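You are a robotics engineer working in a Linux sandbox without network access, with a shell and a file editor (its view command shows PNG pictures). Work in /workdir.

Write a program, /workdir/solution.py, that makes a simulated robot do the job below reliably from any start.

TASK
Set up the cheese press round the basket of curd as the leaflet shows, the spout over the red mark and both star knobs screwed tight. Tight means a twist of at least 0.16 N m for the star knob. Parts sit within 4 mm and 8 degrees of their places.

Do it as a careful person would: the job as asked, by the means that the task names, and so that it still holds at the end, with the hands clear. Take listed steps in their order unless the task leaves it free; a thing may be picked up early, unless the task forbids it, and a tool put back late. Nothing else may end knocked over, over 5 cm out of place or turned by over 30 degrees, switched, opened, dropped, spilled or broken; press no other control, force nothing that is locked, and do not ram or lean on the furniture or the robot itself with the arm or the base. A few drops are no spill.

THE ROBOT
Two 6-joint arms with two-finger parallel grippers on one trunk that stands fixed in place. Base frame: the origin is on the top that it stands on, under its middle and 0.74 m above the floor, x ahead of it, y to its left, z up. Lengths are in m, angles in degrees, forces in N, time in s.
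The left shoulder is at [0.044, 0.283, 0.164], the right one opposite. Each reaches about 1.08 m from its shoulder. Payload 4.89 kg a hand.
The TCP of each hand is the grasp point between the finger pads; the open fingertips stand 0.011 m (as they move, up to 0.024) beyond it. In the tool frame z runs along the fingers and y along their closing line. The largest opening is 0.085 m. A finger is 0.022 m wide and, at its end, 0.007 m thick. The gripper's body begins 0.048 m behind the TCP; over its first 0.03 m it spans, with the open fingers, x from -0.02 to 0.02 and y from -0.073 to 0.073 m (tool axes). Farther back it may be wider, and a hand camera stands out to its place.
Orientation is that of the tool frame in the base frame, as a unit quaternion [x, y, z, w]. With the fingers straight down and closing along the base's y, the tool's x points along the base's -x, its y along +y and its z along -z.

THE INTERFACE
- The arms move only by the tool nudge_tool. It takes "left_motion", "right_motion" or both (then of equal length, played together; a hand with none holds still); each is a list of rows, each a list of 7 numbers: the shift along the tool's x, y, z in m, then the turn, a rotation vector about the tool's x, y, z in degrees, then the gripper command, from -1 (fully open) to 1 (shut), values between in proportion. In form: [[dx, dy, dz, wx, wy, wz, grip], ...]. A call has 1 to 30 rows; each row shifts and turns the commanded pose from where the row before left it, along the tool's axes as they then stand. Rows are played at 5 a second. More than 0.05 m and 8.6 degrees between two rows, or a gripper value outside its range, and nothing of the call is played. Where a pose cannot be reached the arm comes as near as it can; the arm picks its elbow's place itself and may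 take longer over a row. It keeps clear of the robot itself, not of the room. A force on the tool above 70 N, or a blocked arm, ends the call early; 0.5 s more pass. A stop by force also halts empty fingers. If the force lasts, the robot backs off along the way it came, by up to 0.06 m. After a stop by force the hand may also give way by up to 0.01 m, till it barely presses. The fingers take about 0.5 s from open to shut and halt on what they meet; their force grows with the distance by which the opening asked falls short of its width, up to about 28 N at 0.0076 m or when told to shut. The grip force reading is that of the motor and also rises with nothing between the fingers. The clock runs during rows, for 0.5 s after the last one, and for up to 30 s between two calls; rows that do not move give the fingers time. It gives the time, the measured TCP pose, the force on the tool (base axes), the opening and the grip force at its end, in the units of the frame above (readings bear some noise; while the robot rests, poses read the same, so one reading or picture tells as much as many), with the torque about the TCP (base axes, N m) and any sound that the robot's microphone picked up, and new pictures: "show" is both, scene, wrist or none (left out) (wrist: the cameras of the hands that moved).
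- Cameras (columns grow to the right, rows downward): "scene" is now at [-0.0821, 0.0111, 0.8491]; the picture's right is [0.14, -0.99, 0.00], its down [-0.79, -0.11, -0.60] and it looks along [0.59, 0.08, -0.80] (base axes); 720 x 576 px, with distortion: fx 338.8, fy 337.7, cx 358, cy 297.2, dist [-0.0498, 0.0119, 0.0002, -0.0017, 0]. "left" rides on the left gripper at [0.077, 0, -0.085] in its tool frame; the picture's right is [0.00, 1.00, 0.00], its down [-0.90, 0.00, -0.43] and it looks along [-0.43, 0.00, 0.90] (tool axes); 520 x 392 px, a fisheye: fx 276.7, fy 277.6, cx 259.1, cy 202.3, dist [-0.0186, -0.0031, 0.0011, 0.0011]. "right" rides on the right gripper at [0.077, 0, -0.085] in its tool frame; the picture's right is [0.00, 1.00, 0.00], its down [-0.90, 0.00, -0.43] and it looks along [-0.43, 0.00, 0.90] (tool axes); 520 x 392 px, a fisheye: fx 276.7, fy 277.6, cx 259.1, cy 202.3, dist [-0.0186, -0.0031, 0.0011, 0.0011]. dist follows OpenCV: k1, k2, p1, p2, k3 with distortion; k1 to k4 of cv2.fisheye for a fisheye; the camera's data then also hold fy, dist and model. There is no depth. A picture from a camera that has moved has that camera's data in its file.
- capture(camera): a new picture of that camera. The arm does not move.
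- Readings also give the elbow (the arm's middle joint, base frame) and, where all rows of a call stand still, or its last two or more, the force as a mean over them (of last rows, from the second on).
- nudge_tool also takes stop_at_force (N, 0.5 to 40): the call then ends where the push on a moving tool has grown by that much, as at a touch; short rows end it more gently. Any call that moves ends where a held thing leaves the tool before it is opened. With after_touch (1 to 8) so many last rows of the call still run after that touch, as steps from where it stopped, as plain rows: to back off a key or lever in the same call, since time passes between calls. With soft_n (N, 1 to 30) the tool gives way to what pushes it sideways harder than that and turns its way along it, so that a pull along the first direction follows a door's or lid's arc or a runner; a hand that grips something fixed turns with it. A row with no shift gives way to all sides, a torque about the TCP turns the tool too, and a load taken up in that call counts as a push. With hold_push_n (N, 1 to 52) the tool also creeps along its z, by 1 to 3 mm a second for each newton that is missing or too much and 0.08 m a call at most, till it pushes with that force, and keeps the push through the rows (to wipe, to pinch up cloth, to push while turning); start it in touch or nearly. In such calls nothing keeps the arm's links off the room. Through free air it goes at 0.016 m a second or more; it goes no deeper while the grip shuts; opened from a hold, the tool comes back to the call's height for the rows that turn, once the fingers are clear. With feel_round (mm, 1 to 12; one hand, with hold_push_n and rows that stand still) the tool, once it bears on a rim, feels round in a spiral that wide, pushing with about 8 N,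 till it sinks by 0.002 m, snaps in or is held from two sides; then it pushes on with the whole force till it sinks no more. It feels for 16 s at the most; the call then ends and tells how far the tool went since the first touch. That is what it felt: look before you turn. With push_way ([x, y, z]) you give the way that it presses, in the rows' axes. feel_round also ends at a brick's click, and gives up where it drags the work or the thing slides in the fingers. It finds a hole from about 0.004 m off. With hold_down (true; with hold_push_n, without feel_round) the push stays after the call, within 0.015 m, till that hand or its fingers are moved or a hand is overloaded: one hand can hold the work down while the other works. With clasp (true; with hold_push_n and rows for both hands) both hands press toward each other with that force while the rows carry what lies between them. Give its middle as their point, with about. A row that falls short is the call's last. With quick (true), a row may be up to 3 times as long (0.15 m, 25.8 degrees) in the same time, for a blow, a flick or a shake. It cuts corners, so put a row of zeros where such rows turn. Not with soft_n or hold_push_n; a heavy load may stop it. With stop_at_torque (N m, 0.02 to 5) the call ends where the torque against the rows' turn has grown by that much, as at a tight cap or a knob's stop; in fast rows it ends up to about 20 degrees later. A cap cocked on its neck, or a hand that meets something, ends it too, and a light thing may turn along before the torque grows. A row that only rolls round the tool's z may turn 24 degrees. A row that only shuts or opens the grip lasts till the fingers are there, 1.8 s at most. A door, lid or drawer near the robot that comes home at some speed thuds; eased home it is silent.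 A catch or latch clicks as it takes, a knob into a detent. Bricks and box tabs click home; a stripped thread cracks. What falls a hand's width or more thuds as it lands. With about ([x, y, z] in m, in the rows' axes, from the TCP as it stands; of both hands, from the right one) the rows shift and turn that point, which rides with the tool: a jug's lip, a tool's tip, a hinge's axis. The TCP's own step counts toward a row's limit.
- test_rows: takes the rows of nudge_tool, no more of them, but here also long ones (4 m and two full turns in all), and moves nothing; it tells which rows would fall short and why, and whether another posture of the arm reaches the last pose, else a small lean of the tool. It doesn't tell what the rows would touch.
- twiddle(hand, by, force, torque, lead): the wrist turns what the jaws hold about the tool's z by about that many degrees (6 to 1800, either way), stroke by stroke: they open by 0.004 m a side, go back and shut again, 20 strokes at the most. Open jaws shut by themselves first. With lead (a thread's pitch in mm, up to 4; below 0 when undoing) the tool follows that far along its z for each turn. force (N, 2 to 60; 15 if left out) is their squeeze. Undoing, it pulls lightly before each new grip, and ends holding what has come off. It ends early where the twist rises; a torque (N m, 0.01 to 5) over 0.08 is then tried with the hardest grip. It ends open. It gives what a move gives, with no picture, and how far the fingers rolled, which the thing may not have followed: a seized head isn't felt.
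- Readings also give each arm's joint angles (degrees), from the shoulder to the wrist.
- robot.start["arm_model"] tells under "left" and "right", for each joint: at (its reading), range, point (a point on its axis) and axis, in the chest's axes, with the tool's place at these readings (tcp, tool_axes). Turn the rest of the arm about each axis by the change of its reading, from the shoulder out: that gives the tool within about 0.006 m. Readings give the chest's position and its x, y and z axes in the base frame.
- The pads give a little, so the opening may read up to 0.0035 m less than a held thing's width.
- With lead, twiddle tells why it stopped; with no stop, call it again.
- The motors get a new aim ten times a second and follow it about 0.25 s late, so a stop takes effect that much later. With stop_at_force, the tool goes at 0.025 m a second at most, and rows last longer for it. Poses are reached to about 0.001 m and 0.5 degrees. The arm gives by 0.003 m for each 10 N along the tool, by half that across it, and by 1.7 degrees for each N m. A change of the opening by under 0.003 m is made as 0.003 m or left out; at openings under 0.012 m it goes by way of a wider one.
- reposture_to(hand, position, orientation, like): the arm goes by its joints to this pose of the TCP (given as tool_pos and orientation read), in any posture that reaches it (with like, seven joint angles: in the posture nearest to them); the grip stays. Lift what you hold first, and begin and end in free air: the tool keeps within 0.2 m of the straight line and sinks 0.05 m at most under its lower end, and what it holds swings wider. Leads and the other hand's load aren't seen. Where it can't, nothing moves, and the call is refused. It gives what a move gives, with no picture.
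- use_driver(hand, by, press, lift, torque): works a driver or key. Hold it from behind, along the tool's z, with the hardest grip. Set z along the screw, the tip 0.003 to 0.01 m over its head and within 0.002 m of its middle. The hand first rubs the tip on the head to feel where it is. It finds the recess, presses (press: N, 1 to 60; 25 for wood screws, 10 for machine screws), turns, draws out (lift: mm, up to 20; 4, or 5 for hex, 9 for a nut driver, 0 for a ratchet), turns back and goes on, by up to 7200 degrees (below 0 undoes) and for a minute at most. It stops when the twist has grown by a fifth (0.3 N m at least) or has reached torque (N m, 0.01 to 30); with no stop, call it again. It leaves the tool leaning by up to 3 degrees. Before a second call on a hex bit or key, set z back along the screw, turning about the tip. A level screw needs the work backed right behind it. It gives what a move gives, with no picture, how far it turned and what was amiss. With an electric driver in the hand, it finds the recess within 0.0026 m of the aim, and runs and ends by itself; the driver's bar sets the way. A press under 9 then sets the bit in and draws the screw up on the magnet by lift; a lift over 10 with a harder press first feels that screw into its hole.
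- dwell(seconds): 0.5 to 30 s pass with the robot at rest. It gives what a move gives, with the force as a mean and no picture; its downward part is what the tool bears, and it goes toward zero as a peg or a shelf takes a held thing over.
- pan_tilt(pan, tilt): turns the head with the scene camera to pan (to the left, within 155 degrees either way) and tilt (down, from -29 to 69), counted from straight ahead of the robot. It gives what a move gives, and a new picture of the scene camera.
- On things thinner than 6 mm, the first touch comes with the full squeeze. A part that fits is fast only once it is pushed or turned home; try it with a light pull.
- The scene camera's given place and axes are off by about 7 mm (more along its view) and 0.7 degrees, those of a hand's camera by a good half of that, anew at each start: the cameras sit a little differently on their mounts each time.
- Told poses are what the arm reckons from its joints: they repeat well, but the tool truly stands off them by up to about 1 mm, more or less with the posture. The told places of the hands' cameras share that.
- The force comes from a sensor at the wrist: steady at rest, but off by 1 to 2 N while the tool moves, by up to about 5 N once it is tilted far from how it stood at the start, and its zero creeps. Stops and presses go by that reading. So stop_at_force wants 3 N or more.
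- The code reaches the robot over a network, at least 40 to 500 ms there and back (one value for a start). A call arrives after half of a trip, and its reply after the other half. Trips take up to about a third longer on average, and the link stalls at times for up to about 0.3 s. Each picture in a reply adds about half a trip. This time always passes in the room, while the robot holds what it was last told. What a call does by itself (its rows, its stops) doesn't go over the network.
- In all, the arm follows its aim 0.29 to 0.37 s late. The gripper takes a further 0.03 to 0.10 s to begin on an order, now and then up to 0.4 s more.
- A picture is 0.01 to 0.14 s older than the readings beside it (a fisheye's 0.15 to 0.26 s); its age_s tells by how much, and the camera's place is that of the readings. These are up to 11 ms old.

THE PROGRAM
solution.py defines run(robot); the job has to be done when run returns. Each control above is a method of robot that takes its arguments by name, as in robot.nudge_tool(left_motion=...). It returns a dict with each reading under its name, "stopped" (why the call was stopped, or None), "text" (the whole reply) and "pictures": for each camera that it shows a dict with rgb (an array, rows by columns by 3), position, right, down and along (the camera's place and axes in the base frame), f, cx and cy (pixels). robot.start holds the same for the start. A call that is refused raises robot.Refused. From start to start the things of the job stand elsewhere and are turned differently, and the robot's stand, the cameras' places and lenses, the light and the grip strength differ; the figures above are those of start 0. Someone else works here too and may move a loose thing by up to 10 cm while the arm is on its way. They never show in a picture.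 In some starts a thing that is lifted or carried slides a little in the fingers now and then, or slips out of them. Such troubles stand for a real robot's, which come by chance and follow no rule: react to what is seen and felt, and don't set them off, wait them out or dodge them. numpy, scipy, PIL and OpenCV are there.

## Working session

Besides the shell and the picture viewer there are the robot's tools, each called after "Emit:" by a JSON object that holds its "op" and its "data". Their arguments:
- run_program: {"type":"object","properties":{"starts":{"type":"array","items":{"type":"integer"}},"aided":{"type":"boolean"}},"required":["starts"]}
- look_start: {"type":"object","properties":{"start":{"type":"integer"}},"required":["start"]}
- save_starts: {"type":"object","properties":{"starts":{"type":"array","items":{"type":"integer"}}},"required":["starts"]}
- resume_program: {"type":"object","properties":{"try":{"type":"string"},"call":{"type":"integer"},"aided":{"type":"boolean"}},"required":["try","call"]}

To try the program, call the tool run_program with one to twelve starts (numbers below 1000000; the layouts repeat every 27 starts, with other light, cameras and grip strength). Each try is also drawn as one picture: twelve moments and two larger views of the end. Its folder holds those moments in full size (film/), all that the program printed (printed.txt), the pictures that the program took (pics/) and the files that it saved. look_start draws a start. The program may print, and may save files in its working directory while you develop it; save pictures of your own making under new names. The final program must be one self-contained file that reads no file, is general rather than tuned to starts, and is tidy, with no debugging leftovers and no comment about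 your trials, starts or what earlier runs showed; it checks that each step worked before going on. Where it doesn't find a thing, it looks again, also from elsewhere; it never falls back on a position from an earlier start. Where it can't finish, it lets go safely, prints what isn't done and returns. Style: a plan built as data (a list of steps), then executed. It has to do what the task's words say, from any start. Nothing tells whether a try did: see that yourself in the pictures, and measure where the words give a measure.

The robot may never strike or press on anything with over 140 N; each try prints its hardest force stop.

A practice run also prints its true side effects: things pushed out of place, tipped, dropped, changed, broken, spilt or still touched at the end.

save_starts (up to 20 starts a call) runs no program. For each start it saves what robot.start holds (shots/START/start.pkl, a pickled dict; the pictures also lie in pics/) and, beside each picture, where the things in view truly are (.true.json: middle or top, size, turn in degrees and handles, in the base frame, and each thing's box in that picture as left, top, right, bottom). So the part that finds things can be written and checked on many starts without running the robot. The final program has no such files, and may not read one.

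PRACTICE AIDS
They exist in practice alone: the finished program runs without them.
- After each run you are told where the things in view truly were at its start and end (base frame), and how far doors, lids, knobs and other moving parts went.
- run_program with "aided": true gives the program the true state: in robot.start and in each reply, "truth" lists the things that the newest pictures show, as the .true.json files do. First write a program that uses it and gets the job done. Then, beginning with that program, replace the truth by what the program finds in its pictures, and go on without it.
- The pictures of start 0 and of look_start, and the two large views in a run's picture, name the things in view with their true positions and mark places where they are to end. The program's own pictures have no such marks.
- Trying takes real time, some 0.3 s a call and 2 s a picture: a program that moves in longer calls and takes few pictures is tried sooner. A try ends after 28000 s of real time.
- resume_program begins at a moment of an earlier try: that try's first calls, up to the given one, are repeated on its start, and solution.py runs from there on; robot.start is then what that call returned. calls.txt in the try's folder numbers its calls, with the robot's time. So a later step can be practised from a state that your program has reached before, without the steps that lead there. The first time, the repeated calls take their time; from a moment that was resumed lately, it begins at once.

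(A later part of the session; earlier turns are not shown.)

```bash
cd /workdir && cat src/g_steps.py
```

```text
# ---------------------------------------------------------------- finding things

HEAD_TURNS = ((0, 55), (-35, 50), (35, 50), (0, 68), (-70, 55), (70, 55))


def find_press(bench):
    """Finds the press and the leaflet with the head camera, then measures them with a hand's."""
    for turn in (None,) + HEAD_TURNS:
        view = bench.head_view(bench.robot.pan_tilt(pan=turn[0], tilt=turn[1]) if turn else None)
        press = find(view, PRESS, (0.45, 0), 0.65, UNCALIBRATED)[0]
        leaflet = find(view, LEAFLET, press.frame[:2, 3], 0.5, UNCALIBRATED, 8)[0]
        if press.quality > SURE and leaflet.quality > 0.56:
            break
    else:
        raise Setback("the press and its leaflet are not to be seen")
    bench.press = Thing(PRESS, at_height(upright(press.frame), TABLE_TOP))
    bench.leaflet = bench.leaflet_home = Thing(LEAFLET, at_height(upright(leaflet.frame), TABLE_TOP))

    def ease(arm):
        fixed = np.vstack([HEAD_POST, bench.leaflet.balls(), folded(bench.other(arm).hand)])
        return sum(room(arm.hand, tool, fixed, 0.04) > 0 for tool in bench.beat(arm, 0.1))

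    calibrate(bench, max(bench.arms, key=ease))
    fit(PRESS, bench.press.frame, [view], 0.025, FIXED, calibrate=True)
    bench.leaflet.frame = at_height(upright(fit(LEAFLET, bench.leaflet.frame, [view], 0.025).frame), TABLE_TOP)


def calibrate(bench, arm):
    """Finds out how a hand's camera sits on its mount, from pictures of the press taken from all round."""
    if arm.calibrated:
        return
    views = []
    for x, z, roll in ((0, 0.27, 0), (0, 0.27, -90), (0.06, 0.35, -90), (0, 0.35, 0), (-0.06, 0.35, 90), (0, 0.27, 90)):
        goals = [within_reach(arm.hand, facing(arm.hand, apply(bench.press.frame, (x, y, 0)), z, roll)) for y in (0, -0.05)]
        if bench.reach(arm, *goals):
            views.append(arm.look())
    if len(views) < 3:
        raise Setback(f"the {arm.hand} hand cannot look at the press")
    arm.camera.mount = np.eye(4)
    seen = fit(PRESS, bench.seek_press(views[0], UNCALIBRATED), views, 0.012, calibrate=True,
               screens=np.vstack([bench.stacked(), bench.leaflet.balls()]))
    if seen.quality < 0.55:
        raise Setback(f"the {arm.hand} hand does not see the press clearly")
    bench.press.frame, arm.calibrated = at_height(upright(seen.frame), TABLE_TOP), True


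def find_parts(bench, shape=None):
    """Looks for the missing parts, or one of a shape: where they were last, beside the press, then all round it."""
    spots = bench.clues[::-1] + list(apply(bench.press.frame, [
        (x, y, 0) for y in (0, 0.12, -0.12) for x in (-0.27, 0.27, -0.42, 0.42, 0)]))
    bench.clues = []
    for spot, rolls in product(spots, ((0, 45, -45), (90, -90, 135, -135))):
        if not bench.missing() or any(thing.shape is shape for thing in bench.loose):
            return
        for arm in sorted(bench.arms, key=lambda arm: arm is not bench.working):
            goals = [goal for goal in bench.lookouts(arm, spot, rolls=rolls) if np.hypot(*(goal[:2, 3] - spot[:2])) < 0.2]
            if any(room(arm.hand, goal, bench.furniture()) > 0 for goal in goals):
                calibrate(bench, arm)
                if bench.reach(arm, *goals):
                    bench.note(arm.look(), spot, 0.21)
                    break
    if bench.missing() and not any(thing.shape is shape for thing in bench.loose):
        raise Setback("no " + ", no ".join(shape.name for shape in bench.missing()) + " is to be seen")


# ---------------------------------------------------------------- the leaflet

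PINCH_OPENING = 0.05


def pinch_for(bench, goal):
    """The arm, and its pose in the leaflet's frame, that slides the leaflet to the goal with the most room; or None."""
    stands = [bench.leaflet.frame] + line(bench.leaflet.frame, goal, 0.08)
    around = [np.vstack([HEAD_POST, balls_of([bench.press] + bench.loose), bench.stacked(), Thing(LEAFLET, stand).balls()])
              for stand in stands]
    pinches = []
    for arm, x, pitch, flip in product(bench.arms, np.arange(-0.18, 0.19, 0.06), (0, -30, 30), (0, 180)):
        grasp = twist(LEAFLET_RIDGE + (x, 0, 0), (-30, 0, 0)) @ pose(yaw=flip) @ DOWN @ twist((0, 0, 0.002), (0, pitch, 0))
        spare = min(room(arm.hand, backed(stand @ grasp, back), balls, PINCH_OPENING)
                    for stand, balls in zip(stands, around) for back in (0, HOVER))
        if spare > 0:
            pinches.append((min(spare, 0.01) - 0.02 * abs(x) - 1e-4 * abs(pitch) + 0.01 * arm.elbow_up(), arm, grasp))
    return max(pinches, key=lambda pinch: pinch[0])[1:] if pinches else None


def measure_leaflet(bench):
    view = bench.head_view()
    seen = fit(LEAFLET, bench.leaflet.frame, [view], 0.015, screens=HEAD_POST)
    if seen.quality < 0.5:
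        seen = find(view, LEAFLET, bench.leaflet.frame[:2, 3], 0.3, count=8)[0]
    if seen.quality < 0.5:
        raise Setback("the leaflet is not to be seen")
    bench.leaflet = Thing(LEAFLET, at_height(upright(seen.frame), TABLE_TOP))


def slide_leaflet(bench, goal):
    """Pinches the leaflet by its top edge and slides it over the table."""
    pinch = pinch_for(bench, goal)
    if pinch is None:
        raise Setback("the leaflet cannot be reached")
    arm, grasp = pinch
    arm.jaws(PINCH_OPENING)
    bench.travel(arm, backed(bench.leaflet.frame @ grasp, HOVER))
    measure_leaflet(bench)
    arm.move(backed(bench.leaflet.frame @ grasp, HOVER))
    try:
        if arm.feel(bench.leaflet.frame @ grasp, step=0.005):
            raise Setback("the fingers met the leaflet's edge")
        arm.jaws(0)
        if not 0.0005 < arm.gap < 0.012:
            raise Setback("the fingers missed the leaflet")
        arm.feel(goal @ grasp, force=10, step=0.005)
        bench.leaflet = Thing(LEAFLET, at_height(upright(arm.tool @ inverse(grasp)), TABLE_TOP))
    finally:
        arm.jaws(PINCH_OPENING)
        arm.move(backed(arm.tool, HOVER))
    measure_leaflet(bench)
    if apart(bench.leaflet.frame, goal) > 0.02 or abs(wrap(yaw_of(bench.leaflet.frame) - yaw_of(goal))) > 8:
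        raise Setback("the leaflet did not follow")


def make_room(bench):
    """Slides the leaflet toward the robot's middle, if it keeps an arm from a part or from its place."""
    def ease(leaflet):
        now, bench.leaflet = bench.leaflet, leaflet
        ways = [bench.best_way(shape, x, alone=True) for shape, x in bench.wanted if shape not in bench.missing()]
        bench.leaflet = now
        return min((way.score if way else -1 for way in ways), default=0)

    if ease(bench.leaflet) > -1:
        return
    start = bench.leaflet.frame
    inward = np.sign(inverse(start)[0, 3])
    others = np.vstack([HEAD_POST, balls_of([bench.press] + bench.loose)])
    stands = []
    for distance in np.arange(0.04, 0.45, 0.04):
        leaflet = Thing(LEAFLET, start @ pose(inward * distance))
        if room_between(leaflet.balls(), others) < 0.01 or abs(inverse(leaflet.frame)[0, 3]) > max(0.1, abs(inverse(start)[0, 3])):
            break
        stands.append((ease(leaflet) - 0.02 * distance, leaflet.frame))
    goals = (frame for score, frame in sorted(stands, key=lambda stand: -stand[0]) if score > -1 and pinch_for(bench, frame))
    goal = next(goals, None)
    if goal is not None:
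        slide_leaflet(bench, goal)


def return_leaflet(bench):
    if bench.leaflet and apart(bench.leaflet.frame, bench.leaflet_home.frame) > 0.02:
        slide_leaflet(bench, bench.leaflet_home.frame)


# ---------------------------------------------------------------- taking a part

def choose(bench, shape, x):
    find_parts(bench, shape)
    way = bench.best_way(shape, x)
    if way is None:
        make_room(bench)
        way = bench.best_way(shape, x)
    if way is None:
        for thing in [thing for thing in bench.loose if thing.shape is shape]:
            bench.lose(thing)
        raise Setback(f"the {shape.name} cannot be reached")
    return way


def measure(bench, thing, views, error):
    """Measures a loose part anew, and makes sure that it still stands where it stood."""
    seen = fit(thing.shape, thing.frame, views, error, ANY_HEIGHT if len(views) > 1 else STANDING, bench.obstacles(but=thing))
    if seen.quality < 0.6 or apart(seen.frame, thing.frame) > 1.5 * error or not (seen.whole or error < 0.01):
        bench.lose(thing)
        raise Setback(f"the {thing.shape.name} is not where it was")
    thing.frame = upright(seen.frame)


def take(bench, way):
    """Comes down on a part, looking on the way, and lifts it."""
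    arm, thing, part = way.arm, way.thing, PARTS[way.thing.shape]
    arm.jaws(part.opening)
    bench.travel(arm, *(within_reach(arm.hand, raised(way.tool, lift)) for lift in (0.15, 0.11, 0.2)),
                 *bench.lookouts(arm, thing.frame[:3, 3]))
    views = [arm.look()]
    bench.note(views[0], thing.frame[:3, 3], 0.14)
    if thing not in bench.loose:
        raise Setback(f"the {thing.shape.name} is not where it was")
    measure(bench, thing, views, 0.01)
    bench.travel(arm, backed(way.tool, HOVER))
    measure(bench, thing, views + [arm.look()], 0.006)
    arm.settle(backed(way.tool, HOVER - 0.01))
    try:
        if arm.feel(way.tool, step=0.004):
            raise Setback(f"the fingers met something over the {thing.shape.name}")
        measure(bench, thing, [arm.look()], 0.002)
        arm.jaws(0)
        if abs(arm.gap - part.width) > 0.0025:
            raise Setback(f"the fingers did not close well on the {thing.shape.name}")
    except Setback:
        arm.jaws(part.opening)
        arm.move(backed(arm.tool, HOVER))
        raise
    along = apply(inverse(arm.tool), way.tool[:3, 3]) * (1, 0, 1)
    arm.held = Thing(thing.shape, twist(along) @ inverse(way.grasp))
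    bench.loose.remove(thing)
    arm.move(backed(arm.tool, HOVER), 0.008)


def put_back(bench, way):
    """Stands what a hand still holds where it was taken from."""
    arm, part = way.arm, PARTS[way.thing.shape]
    if arm.gap > part.width / 2:
        tool = way.thing.frame @ twist(turn=turn_between(way.thing.frame, way.tool @ arm.held.frame)) @ inverse(arm.held.frame)
        bench.travel(arm, backed(tool, HOVER))
        arm.feel(backed(tool, -0.003))
        arm.jaws(part.opening)
        bench.loose.append(way.thing)
    else:
        bench.clues += [way.thing.frame[:3, 3], arm.tool[:3, 3]]
    arm.held = None
    arm.move(backed(arm.tool, HOVER))


# ---------------------------------------------------------------- putting a part in its place

def sight_in(bench, arm, views):
    """Measures the press, and how the part sits in the fingers."""
    held = arm.held
    if arm.gap < PARTS[held.shape].width / 2:
        raise Setback(f"the {held.shape.name} slipped out of the fingers")
    guess = arm.tool @ held.frame
    gripped, slipped = (fit(held.shape, guess, views[-1:], error, play, pivot=arm.tool)
                        for error, play in ((0.002, GRIPPED), (0.008, SLIPPED)))
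    seen = slipped if slipped.quality > gripped.quality + 0.06 else gripped
    if seen.quality < 0.45:
        raise Setback(f"the {held.shape.name} is not to be seen in the fingers")
    held.frame = inverse(arm.tool) @ seen.frame
    views[-1].screens = np.vstack([views[-1].screens, moved_balls(arm.tool, arm.load) + (0, 0, 0, 0.003)])
    bench.refit_press(views)


def misses(part):
    """Where to try a part that does not go in: rings round the place where it should."""
    return [(0.0, 0.0)] * 2 + [part.slack * reach * np.array([np.cos(angle), np.sin(angle)])
                               for reach, count in ((1.3, 6), (2.6, 10)) for angle in np.arange(count) * 2 * np.pi / count]


def insert(bench, way, x):
    """Carries the held part over its place and lowers it by feel till it sits there."""
    arm, part = way.arm, PARTS[way.thing.shape]

    def tool_for(z, miss=(0, 0), spin=0):
        seat = bench.seat_of(part.shape, x) @ pose(*miss, 0, way.spin + spin)
        return at_height(bench.press.frame @ seat, z) @ inverse(arm.held.frame)

    def foot():
        return (arm.tool @ arm.held.frame)[2, 3]

    side = -90 * np.sign(roll_of(arm.hand, tool_for(OVER_RODS)))
    bench.travel(arm, *(tool_for(OVER_RODS + 0.02, spin=spin) for spin in (side, side / 2, 0)), tool_for(OVER_RODS))
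    views = [arm.look()]
    sight_in(bench, arm, views)
    bench.travel(arm, tool_for(OVER_RODS))
    try:
        for miss in misses(part):
            if arm.feel(tool_for(part.entry + 0.008), force=6, step=0.005):
                raise Setback(f"the {part.shape.name} met something over its place")
            sight_in(bench, arm, views + [arm.look()])
            arm.settle(tool_for(part.entry + 0.004, miss))
            arm.feel(tool_for(part.seat - part.overtravel, miss))
            if part.seat + 0.002 < foot() < part.entry - 0.005:
                arm.feel(tool_for(part.seat - part.overtravel, miss), force=8)
            if abs(foot() - part.seat) < 0.002 and (part.shape is not KNOB or start_thread(arm)):
                return
            views = []
            arm.move(raised(arm.tool, max(part.entry + 0.008 - foot(), 0.002)), 0.005)
        raise Setback(f"the {part.shape.name} does not go in")
    except Setback:
        arm.move(raised(arm.tool, OVER_RODS - foot()), 0.01)
        raise


def start_thread(arm):
    """Turns a knob that bears on its rod under a light push, and tells whether it then holds against a pull."""
    knob, roll = upright(arm.tool @ arm.held.frame), roll_of(arm.hand, arm.tool)
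    turned = [knob @ pose(yaw=-angle) @ inverse(arm.held.frame) for angle in np.arange(8, roll + 160, 8)]
    arm.play(turned, hold_push_n=4)
    arm.rest()
    height = arm.tool[2, 3]
    if arm.feel(raised(arm.tool, 0.007), force=5, step=0.001) and arm.tool[2, 3] < height + 0.0055:
        arm.move(at_height(arm.tool, height + 0.001))
        return True
    arm.move(raised(arm.tool, 0.004))
    arm.follow([at_height(tool, arm.tool[2, 3]) for tool in turned[::-1]])
    return False


def check_seat(bench, arm, part, expected):
    """Looks whether a part sits where it was put, and gives its frame on the press."""
    for turn in (0, 60, -60):
        if turn and not bench.reach(arm, raised(arm.tool @ pose(yaw=turn), 0.02)):
            continue
        view = arm.look()
        bench.refit_press([view], moved_balls(bench.press.frame @ expected, part.shape.balls))
        seen = fit(part.seated, bench.press.frame @ expected, [view], 0.003, screens=bench.press.balls())
        frame = upright(inverse(bench.press.frame) @ seen.frame)
        askew = len(part.spins) < 3 and abs(wrap(yaw_of(frame) - yaw_of(expected))) > 5
        if seen.quality > 0.5 and seen.whole and apart(frame, expected) < 0.0035 and not askew:
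            return frame
    bench.loose.append(Thing(part.shape, bench.press.frame @ (frame if seen.quality > 0.5 else expected)))
    raise Setback(f"the {part.shape.name} does not sit in its place")


def put(bench, shape, x):
    """Takes a part of that shape and puts it at x on the press."""
    way = choose(bench, shape, x)
    arm, part = way.arm, PARTS[shape]
    calibrate(bench, arm)
    try:
        take(bench, way)
        insert(bench, way, x)
    except Setback:
        if arm.held:
            put_back(bench, way)
        raise
    spin = yaw_of(inverse(bench.press.frame) @ arm.tool @ arm.held.frame) if shape is KNOB else way.spin
    arm.held = None
    arm.jaws(part.opening)
    arm.move(at_height(arm.tool, max(arm.tool[2, 3] + 0.04, 0.235)), 0.012)
    bench.stack.append(Thing(shape, check_seat(bench, arm, part, bench.seat_of(shape, x) @ pose(yaw=spin))))
    bench.wanted.remove((shape, x))


# ---------------------------------------------------------------- the star knobs

THREAD_LEAD = 1.5       # mm a turn
TIGHT = 0.26            # N m, well over the 0.16 asked for
KNOB_TRAVEL = 0.009


def straddle(bench, x):
    """Brings open fingers down beside two flats of the knob on a rod."""
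    knob = next(thing for thing in bench.stack if thing.shape is KNOB and thing.frame[0, 3] * x > 0)
    part = PARTS[KNOB]

    def grasps(arm):
        return sorted((bench.press.frame @ knob.frame @ grasp for grasp in part.grasps), key=lambda tool: abs(roll_of(arm.hand, tool)))

    arm = max(bench.arms, key=lambda arm: (room(arm.hand, grasps(arm)[0], bench.leaflet.balls()) > 0, arm is bench.working))
    calibrate(bench, arm)
    arm.jaws(part.opening)
    bench.travel(arm, *(backed(tool, HOVER) for tool in grasps(arm)))
    view = arm.look()
    bench.refit_press([view])
    seen = max((fit(KNOB, bench.press.frame @ pose(x, 0, knob.frame[2, 3], yaw), [view], 0.003) for yaw in KNOB.turns),
               key=lambda seen: seen.quality)
    if seen.quality < 0.5:
        raise Setback("the star knob is not to be seen on its rod")
    knob.frame = pose(x, 0, knob.frame[2, 3], yaw_of(inverse(bench.press.frame) @ seen.frame))
    arm.settle(backed(grasps(arm)[0], HOVER - 0.01))
    if arm.feel(backed(grasps(arm)[0], -0.001), step=0.004):
        arm.move(backed(arm.tool, HOVER))
        raise Setback("the fingers met the star knob's top")
    return arm, knob


def screw_down(bench, x):
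    """Runs a knob down its rod till the twist rises."""
    arm, knob = straddle(bench, x)
    for _ in range(5):
        arm.read(bench.robot.twiddle(hand=arm.hand, by=900, lead=THREAD_LEAD, torque=TIGHT))
        if arm.reply["stopped"]:
            break
    reason = arm.reply["stopped"]
    knob.frame = at_height(knob.frame, max(arm.tool[2, 3] - PARTS[KNOB].grasps[0][2, 3], ROD_TOP - KNOB_TRAVEL))
    arm.jaws(PARTS[KNOB].opening)
    arm.move(backed(arm.tool, HOVER))
    if "twist" not in (reason or ""):
        raise Setback(f"the star knob did not run down ({reason or 'its twist did not rise'})")


def tighten(bench, x):
    """Turns a knob in small steps till the wrist feels that it is tight."""
    arm, _ = straddle(bench, x)
    arm.rest()
    zero = arm.moment[2]
    arm.jaws(0)
    gripped = abs(arm.gap - PARTS[KNOB].width) < 0.004
    for _ in range(40 * gripped):
        arm.rest()
        if arm.moment[2] - zero > TIGHT:
            break
        arm.play([arm.tool @ pose(yaw=2)])
    twisted = arm.moment[2] - zero
    arm.jaws(PARTS[KNOB].opening)
    arm.move(backed(arm.tool, HOVER))
    if not gripped or twisted < TIGHT:
        raise Setback("the star knob is not tight")


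def withdraw(bench):
    """Takes the hand that worked last away from the press."""
    if bench.working and not bench.working.held:
        bench.park(bench.working, np.vstack([bench.press.balls(), bench.other(bench.working).balls()]))


# ---------------------------------------------------------------- the plan

@dataclass
class Step:
    aim: str
    action: object
    arguments: tuple = ()
    tries: int = 3
    always: bool = False    # tidying up, which is done even when the job cannot be finished


PLAN = [
    Step("find the press", find_press),
    Step("find the parts", find_parts),
    Step("make room for the arms", make_room),
    Step("whey pan into the recess, its spout over the red mark", put, (PAN, 0), 10),
    Step("curd basket onto the pan", put, (BASKET, 0), 10),
    Step("pressing disc into the basket", put, (DISC, 0), 10),
    Step("pressing block over the disc's peg", put, (BLOCK, 0), 10),
    Step("cross bar over both rods", put, (BAR, 0), 10),
    *(Step(f"{nth} thrust collar onto its rod", put, (COLLAR, x), 10) for nth, x in zip(("first", "second"), RODS)),
    *(Step(f"{nth} star knob onto its rod", put, (KNOB, x), 10) for nth, x in zip(("first", "second"), RODS)),
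    *(Step(f"{nth} star knob screwed down", screw_down, (x,)) for nth, x in zip(("first", "second"), RODS)),
    *(Step(f"{nth} star knob tight", tighten, (x,)) for nth, x in zip(("first", "second"), RODS)),
    Step("leaflet back in its place", return_leaflet, always=True),
    Step("hands clear", withdraw, always=True),
]


def carry_out(bench, step):
    """Tries a step till it has worked, and tells whether it did."""
    for _ in range(step.tries):
        try:
            step.action(bench, *step.arguments)
            return True
        except (Setback, bench.robot.Refused) as setback:
            print(f"{step.aim}: {setback}")
    return False


def run(robot):
    bench = Bench(robot, [step.arguments for step in PLAN if step.action is put])
    undone = []
    for step in PLAN:
        if (undone and not step.always) or not carry_out(bench, step):
            undone.append(step.aim)
    print("Not done: " + "; ".join(undone) if undone else "The press is set up.")
```

```bash
cd /workdir/dev && cat debug.py mock.py rv.py z1.py z2.py ed.py; ls /workdir/runs | tail -20
```

```text
# ======== DEBUG
import pickle as _pk, time as _tm, functools as _ft, traceback as _tb
np.set_printoptions(legacy='1.25',precision=4,suppress=True,linewidth=200)
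_G={'t':0,'n':0,'bench':None}
def _d(F): return '(%.4f,%.4f,%.4f,y%.1f,t%.1f)'%(*F[:3,3],yaw_of(F),min(tilt_of(F),180-tilt_of(F)))
def _log(*a): print('[%d %.0f]'%(_G['n'],_G['t']),*a,flush=True)
_fit=fit; _find=find; _depth=[0]
def find(view,shape,*a,**k):
    _depth[0]+=1
    try: r=_find(view,shape,*a,**k)
    finally: _depth[0]-=1
    _log('    find',shape.name,[_d(s.frame)+'q%.2f s%.2f'%(s.quality,s.shown) for s in r[:3] if s.quality>.45]); return r
def fit(shape,guess,views,error,*a,**k):
    r=_fit(shape,guess,views,error,*a,**k)
    if not _depth[0]:
        _log('    fit',shape.name,len(views),_d(r.frame),'d',np.round((r.frame-guess)[:3,3]*1000,1),'q%.2f s%.2f'%(r.quality,r.shown),'' if r.whole else 'NOSPOUT',
             ('mount',np.round(views[0].camera.mount[:3,3]*1000,1),np.round(turn_between(np.eye(4),views[0].camera.mount),2)) if k.get('calibrate') else '')
        _pk.dump(dict(n=_G['n'],shape=shape.name,guess=guess,frame=r.frame,error=error,a=a,k=k,views=[getattr(v,'id',None) for v in views],mount=views[0].camera.mount,q=r.quality),open('fits.pkl','ab'))
    return r
_vi=View.__init__; _vn=[0]
def _vinit(self,camera,picture,screens=NO_BALLS):
    _vi(self,camera,picture,screens); self.id=_vn[0]; _vn[0]+=1
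    p={k:v for k,v in picture.items() if k!='rgb'}; p['jpg']=cv2.imencode('.png',picture['rgb'])[1]
    _pk.dump(dict(id=self.id,n=_G['n'],picture=p,screens=screens),open('views.pkl','ab'))
View.__init__=_vinit
_note=Bench.note
def _n(self,*a):
    _depth[0]+=1
    try: _note(self,*a)
    finally: _depth[0]-=1
    _log('   loose',' '.join('%s(%.0f,%.0f,%.0f)'%(t.shape.name.split()[-1],*t.frame[:3,3]*1000) for t in self.loose))
Bench.note=_n
class _R:
    def __init__(s,r): s._r=r; s.start=r.start; s.Refused=r.Refused
    def __getattr__(s,name):
        def f(**k):
            r=getattr(s._r,name)(**k); _G['n']+=1; _G['t']=r.get('time',_G['t'])
            h=k.get('hand') or ('left' if 'left_motion' in k else 'right' if 'right_motion' in k else None)
            rows=k.get(f'{h}_motion')
            _pk.dump((_G['n'],name,k,{a:b for a,b in r.items() if a not in('pictures','truth')}),open('calls.pkl','ab'))
            if h and (r['stopped'] or r.get('heard') or name!='nudge_tool' or 'stop_at_force' in k or 'hold_push_n' in k or (len(rows) in(1,3) and 'show' not in k and rows[0][:6]==rows[-1][:6] and max(map(abs,rows[0][:6]))<1e-9)):
                _log('  ',h[0],name[:5],len(rows or []),{a:b for a,b in k.items() if a in('stop_at_force','hold_push_n','by')} or '',r[h+'_tool_pos'],'F',r[h+'_wrist_force'],'Mz',r[h+'_moment'][2],'gap',r[h+'_finger_gap'],('TOUCH' if 'changed by as much' in (r['stopped'] or '') else r['stopped'] or ''),r.get('heard',''),r.get('fingers rolled',''))
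            if r.get('truth') and r.get('pictures'):
                for t in [t for t in r['truth'] if 'shirt' not in t['name'] and 'tub' not in t['name']]:
                    key=(t['name'],tuple(t['centre']),t.get('tilt'))
                    if key not in _G.setdefault('seen',set()): _G['seen'].add(key); _log('      T',t['name'],t['centre'],t.get('yaw'),t.get('tilt'),t.get('foot_top_z'))
            return r
        return f
def _wrap(name):
    fn=globals()[name]
    @_ft.wraps(fn)
    def g(*a,**k):
        _log('>',name,*[(f'{x.arm.hand} {x.thing.shape.name} {_d(x.tool)} lean {x.lean} spin {x.spin} score {x.score:.3f}' if isinstance(x,Way) else x.hand if isinstance(x,Arm) else _d(x) if isinstance(x,np.ndarray) else x.aim if isinstance(x,Step) else '') for x in a[1:]])
        return fn(*a,**k)
    globals()[name]=g
for _x in ('carry_out','take','insert','put_back','slide_leaflet','check_seat','start_thread'): _wrap(_x)
_co=carry_out
def carry_out(bench,step):
    _G['bench']=bench
    _pk.dump(dict(n=_G['n'],aim=step.aim,mounts=[a.camera.mount for a in bench.arms]+[bench.head.mount],cal=[a.calibrated for a in bench.arms],working=bench.working and bench.working.hand,
        things={k:(lambda v:[(t.shape.name,t.frame) for t in v] if isinstance(v,list) else v and (v.shape.name,v.frame))(getattr(bench,k)) for k in('press','leaflet','leaflet_home','loose','stack')}),open('states.pkl','ab'))
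    return _co(bench,step)
_mv=Arm.move; _st=Arm.settle; _in=[0]
def _m(self,goal,*a):
    b=(self.tool-goal)[:3,3]*1000; _mv(self,goal,*a)
    if _in[0]: _log('      settle',np.round(b,1),'->',np.round((self.tool-goal)[:3,3]*1000,1),np.round(turn_between(goal,self.tool),2))
def _s(self,*a,**k):
    _in[0]=1
    try: _st(self,*a,**k)
    finally: _in[0]=0
Arm.move=_m; Arm.settle=_s
_park=Bench.park
def _p(self,arm,busy):
    _park(self,arm,busy); _log('   parked',arm.hand,_d(arm.tool),arm.joints)
Bench.park=_p
_run=run
def run(robot):
    t0=_tm.time()
    try: _run(_R(robot))
    except Exception: _tb.print_exc(file=__import__('sys').stdout)
    _log('real %.0f cpu %.0f'%(_tm.time()-t0,_tm.process_time()))
import sys,time
exec(open('v0.py').read())
for f in ('e_arm','f_bench','g_steps'): exec(compile(open(f'/workdir/src/{f}.py').read(),f,'exec'))
NAMES={'pan':PAN,'basket':BASKET,'disc':DISC,'block':BLOCK,'cross':BAR,'collar':COLLAR,'knob':KNOB}
LEAF={4:(.19,.215,47),10:(.21,.115,87),25:(.233,-.332,90.4)}
class Fake:
    class Refused(Exception): pass
    def __init__(s,st): s.start=st; s.r={k:v for k,v in st.items()}; s.rows=0; s.calls=0; s.b=None; s.minroom=1
    def set(s,h,T):
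        j=joints_for(h,T); assert j is not None,('unreachable',h,T[:3,3])
        assert abs(j[5]-s.r[h+'_joint angles'][6])<40 or s.free,'roll jump'
        s.r[h+'_tool_pos']=T[:3,3].tolist(); s.r[h+'_orientation']=Rotation.from_matrix(T[:3,:3]).as_quat().tolist(); s.r[h+'_joint angles']=np.insert(j,2,0).tolist()
    def nudge_tool(s,**k):
        s.free=False
        h='left' if 'left_motion' in k else 'right'; T=tool_of(s.r,h); s.calls+=1; s.r['stopped']=None
        for r in k[h+'_motion']:
            assert np.linalg.norm(r[:3])<.05 and np.linalg.norm(r[3:6])<8.6,r
            if max(map(abs,r[:6]))>1e-9: T=T@twist(r[:3],r[3:6]); s.set(h,T)
            s.rows+=1; g=(1-r[6])/2*.085
            s.r[h+'_finger_gap']=max(g,s.width)
        return dict(s.r)
    def reposture_to(s,hand,position,orientation,like):
        s.free=True; T=twist(position); T[:3,:3]=Rotation.from_quat(orientation).as_matrix(); s.set(hand,T); return dict(s.r)
    def twiddle(s,**k): return dict(s.r,stopped='twist')
    width=.002
def world(s):
    st=start(s); T=truth(s); rb=Fake(st); b=Bench(rb,[st.arguments for st in PLAN if st.action is put]); b.true=[]
    for t in T:
        F=pose(*t['centre'][:2],t['foot_top_z'][0],t['yaw'])
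        if 'base' in t['name']: b.press=Thing(PRESS,F)
        if 'leaflet' in t['name']: b.leaflet=Thing(LEAFLET,F)
        for n,sh in NAMES.items():
            if n in t['name'] and 'laundry' not in t['name']:
                b.true.append(Thing(sh,F@pose(yaw=-90)@pose(-.0155) if sh is PAN else F))
    if s in LEAF: x,y,w=LEAF[s]; b.leaflet=Thing(LEAFLET,pose(x,y,0,w))
    b.leaflet_home=b.leaflet; return b
class V:
    def __init__(s,arm): s.tool=arm.tool
LOG=[]
Arm.look=lambda s:V(s)
def fit(shape,guess,views,*a,**k):
    if k.get('calibrate'): LOG.append(f'cal{len(views)}')
    return Sighting(guess,1,1)
def find(view,shape,*a,**k): return [Sighting((B.press if shape is PRESS else B.leaflet).frame,1,1)]
Bench.head_view=lambda s,r=None:None
def note(s,view,middle,radius):
    for t in list(s.true):
        if np.abs(t.frame[:2,3]-middle[:2]).max()<radius: s.true.remove(t); s.loose.append(t)
    if radius>.2: LOG.append('look')
Bench.note=note
_take=take
def take(b,way):
    b.robot.width=PARTS[way.thing.shape].width; LOG.append(way.thing.shape.name.split()[-1]+':'+way.arm.hand[0]+str(way.lean or '')); _take(b,way)
def start_thread(arm): 
    arm.move(raised(arm.tool,.003)); return True
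_sl=slide_leaflet
def slide_leaflet(b,goal):
    b.robot.width=.002; p=pinch_for(b,goal); LOG.append('SLIDE %.2f %s'%(apart(goal,b.leaflet.frame),p and (p[0].hand,round(p[1][0,3],2)))); _sl(b,goal)
_feel=Arm.feel
def feel(s,goal,**k):
    if s.held and s.held.shape is not COLLAR and goal[2,3]<s.tool[2,3] and (goal@s.held.frame)[2,3]<PARTS[s.held.shape].seat: goal=raised(goal,.003)
    return _feel(s,goal,**k)
Arm.feel=feel
_pk=Bench.park
def park(s,arm,busy): _pk(s,arm,busy); LOG.append('park%s(%.0f,%.2f)'%(arm.hand[0],arm.joints[0],arm.tool[2,3]))
Bench.park=park
if __name__=='__main__':
  for s in eval(sys.argv[1]):
    B=world(s); t0=time.time(); LOG.clear()
    for st in PLAN:
        if st.action is tighten: continue
        try: st.action(B,*st.arguments)
        except (Setback,AssertionError) as e: LOG.append(f'!!!{st.aim}: {e}'); break
    print(s,'%.0fs rows %d calls %d'%(time.time()-t0,B.robot.rows,B.robot.calls),' '.join(LOG),flush=True)
import sys
exec(open('/workdir/dev/v0.py').read())
for f in ('e_arm','f_bench','g_steps'): exec(compile(open(f'/workdir/src/{f}.py').read(),f,'exec'))
import glob
SH={s.name:s for s in (PRESS,LEAFLET,PAN,BASKET,DISC,PEG,BLOCK,BORE,BAR,COLLAR,KNOB)}
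def loadall(p):
    o=[]
    with open(p,'rb') as f:
        while True:
            try: o.append(pickle.load(f))
            except EOFError: return o
class Run:
    def __init__(s,n):
        s.dir=glob.glob('/workdir/runs/%03d_start%s'%(int(str(n).split('.')[0]),(str(n).split('.')+['*'])[1]))[0]; s.views={v['id']:v for v in loadall(s.dir+'/views.pkl')}; s.fits=loadall(s.dir+'/fits.pkl')
    def view(s,i,mount=None):
        v=s.views[i]; p=dict(v['picture']); p['rgb']=cv2.imdecode(p['jpg'],1); c=Camera(p)
        if mount is None: mount=next((f['mount'] for f in s.fits if i in f['views']),np.eye(4))
        c.mount=mount; return View(c,p,v['screens'])
    def at(s,n,shape=None): return [f for f in s.fits if f['n']==n and (shape is None or shape in f['shape'])]
    def pic(s,f,sc=2,which=-1):
        v=s.view(f['views'][which],f['mount']); im=overlay(v,[(SH[f['shape']],f['frame'])],sc); cv2.putText(im,'%d %s q%.2f'%(f['n'],f['shape'],f['q']),(10,25),0,.7,(255,255,0),2); return im
if __name__=='__main__':
    R=Run(sys.argv[1]); ims=[]
    for a in sys.argv[2:]:
        n,_,sh=a.partition(':'); fs=R.at(int(n),sh or None)
        if fs: ims.append(R.pic(fs[-1] if sh else fs[0],2 if len(sys.argv)<7 else 1))
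        else: ims+=[R.view(i).rgb.astype(np.uint8) for i,v in R.views.items() if v['n']==int(n)]
    save('/workdir/m.png',ims,2 if len(ims)<5 else 3)
exec(open('rv.py').read().split("if __name__")[0])
def crop(R,f,s=4,n=80,z=.03,ov=True):
    v=R.view(f['views'][-1],f['mount']); im=overlay(v,[(SH[f['shape']],f['frame'])] if ov else [],s); c=(v.pixels(apply(f['frame'],[[0,0,z]]))[0]*s).astype(int); im=np.pad(im,((n*s,n*s),(n*s,n*s),(0,0)))
    im=cv2.resize(im[c[1]:c[1]+2*n*s,c[0]:c[0]+2*n*s],(520,520),interpolation=cv2.INTER_AREA); cv2.putText(im,'%d q%.2f'%(f['n'],f['q']),(10,25),0,.7,(255,255,0),2); return im
if __name__=='__main__':
    ims=[]
    for a in sys.argv[1:]:
        r,n,sh=a.split(':')[:3]; R=Run(r); fs=R.at(int(n),sh); f=fs[int(a.split(':')[3]) if a.count(':')>2 else 0]
        ims.append(crop(R,f,n=int(SH[f['shape']].balls[:,:2].max()*2000+50)))
    save('/workdir/m.png',ims,3)
exec(open('z1.py').read().split("if __name__")[0])
for rn in ('20.1','20.9'):
    R=Run(rn); seen=set()
    for f in R.fits:
        if 'pivot' in f['k'] and f['n'] not in seen:
            seen.add(f['n']); v=R.view(f['views'][-1],f['mount']); T=f['k']['pivot']; sh=SH[f['shape']]; o=[]
            for s in (sh,replace(sh,any_ground=True)):
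                for e,p in ((.002,GRIPPED),(.008,SLIPPED)):
                    r=fit(s,f['guess'],[v],e,p,pivot=T); H=inverse(T)@r.frame; G=inverse(T)@f['guess']
                    o.append('%5.1f %5.1f %5.1f t%4.1f q%.2f'%(*((H-G)[:3,3]*1000),turn_between(G,H)[1],r.quality))
            print(rn,f['n'],f['shape'][-6:],' | '.join(o))
def sub(p,*pairs):
    p='/workdir/'+p; s=open(p).read()
    for a,b in pairs:
        assert a in s,(p,a)
        s=s.replace(a,b)
    open(p,'w').write(s)
def between(p,a,b,new):
    p='/workdir/'+p; s=open(p).read(); i=s.index(a); j=s.index(b,i) if b else len(s)
    open(p,'w').write(s[:i]+new+s[j:])
004_start0
005_start25
006_start19
007_start19
008_start19
009_start19
010_start19
011_start19
012_start19
013_start19
014_start19
015_start19
016_start19
017_start19
018_start19
019_start1
020_start0
020_start1
020_start9
```

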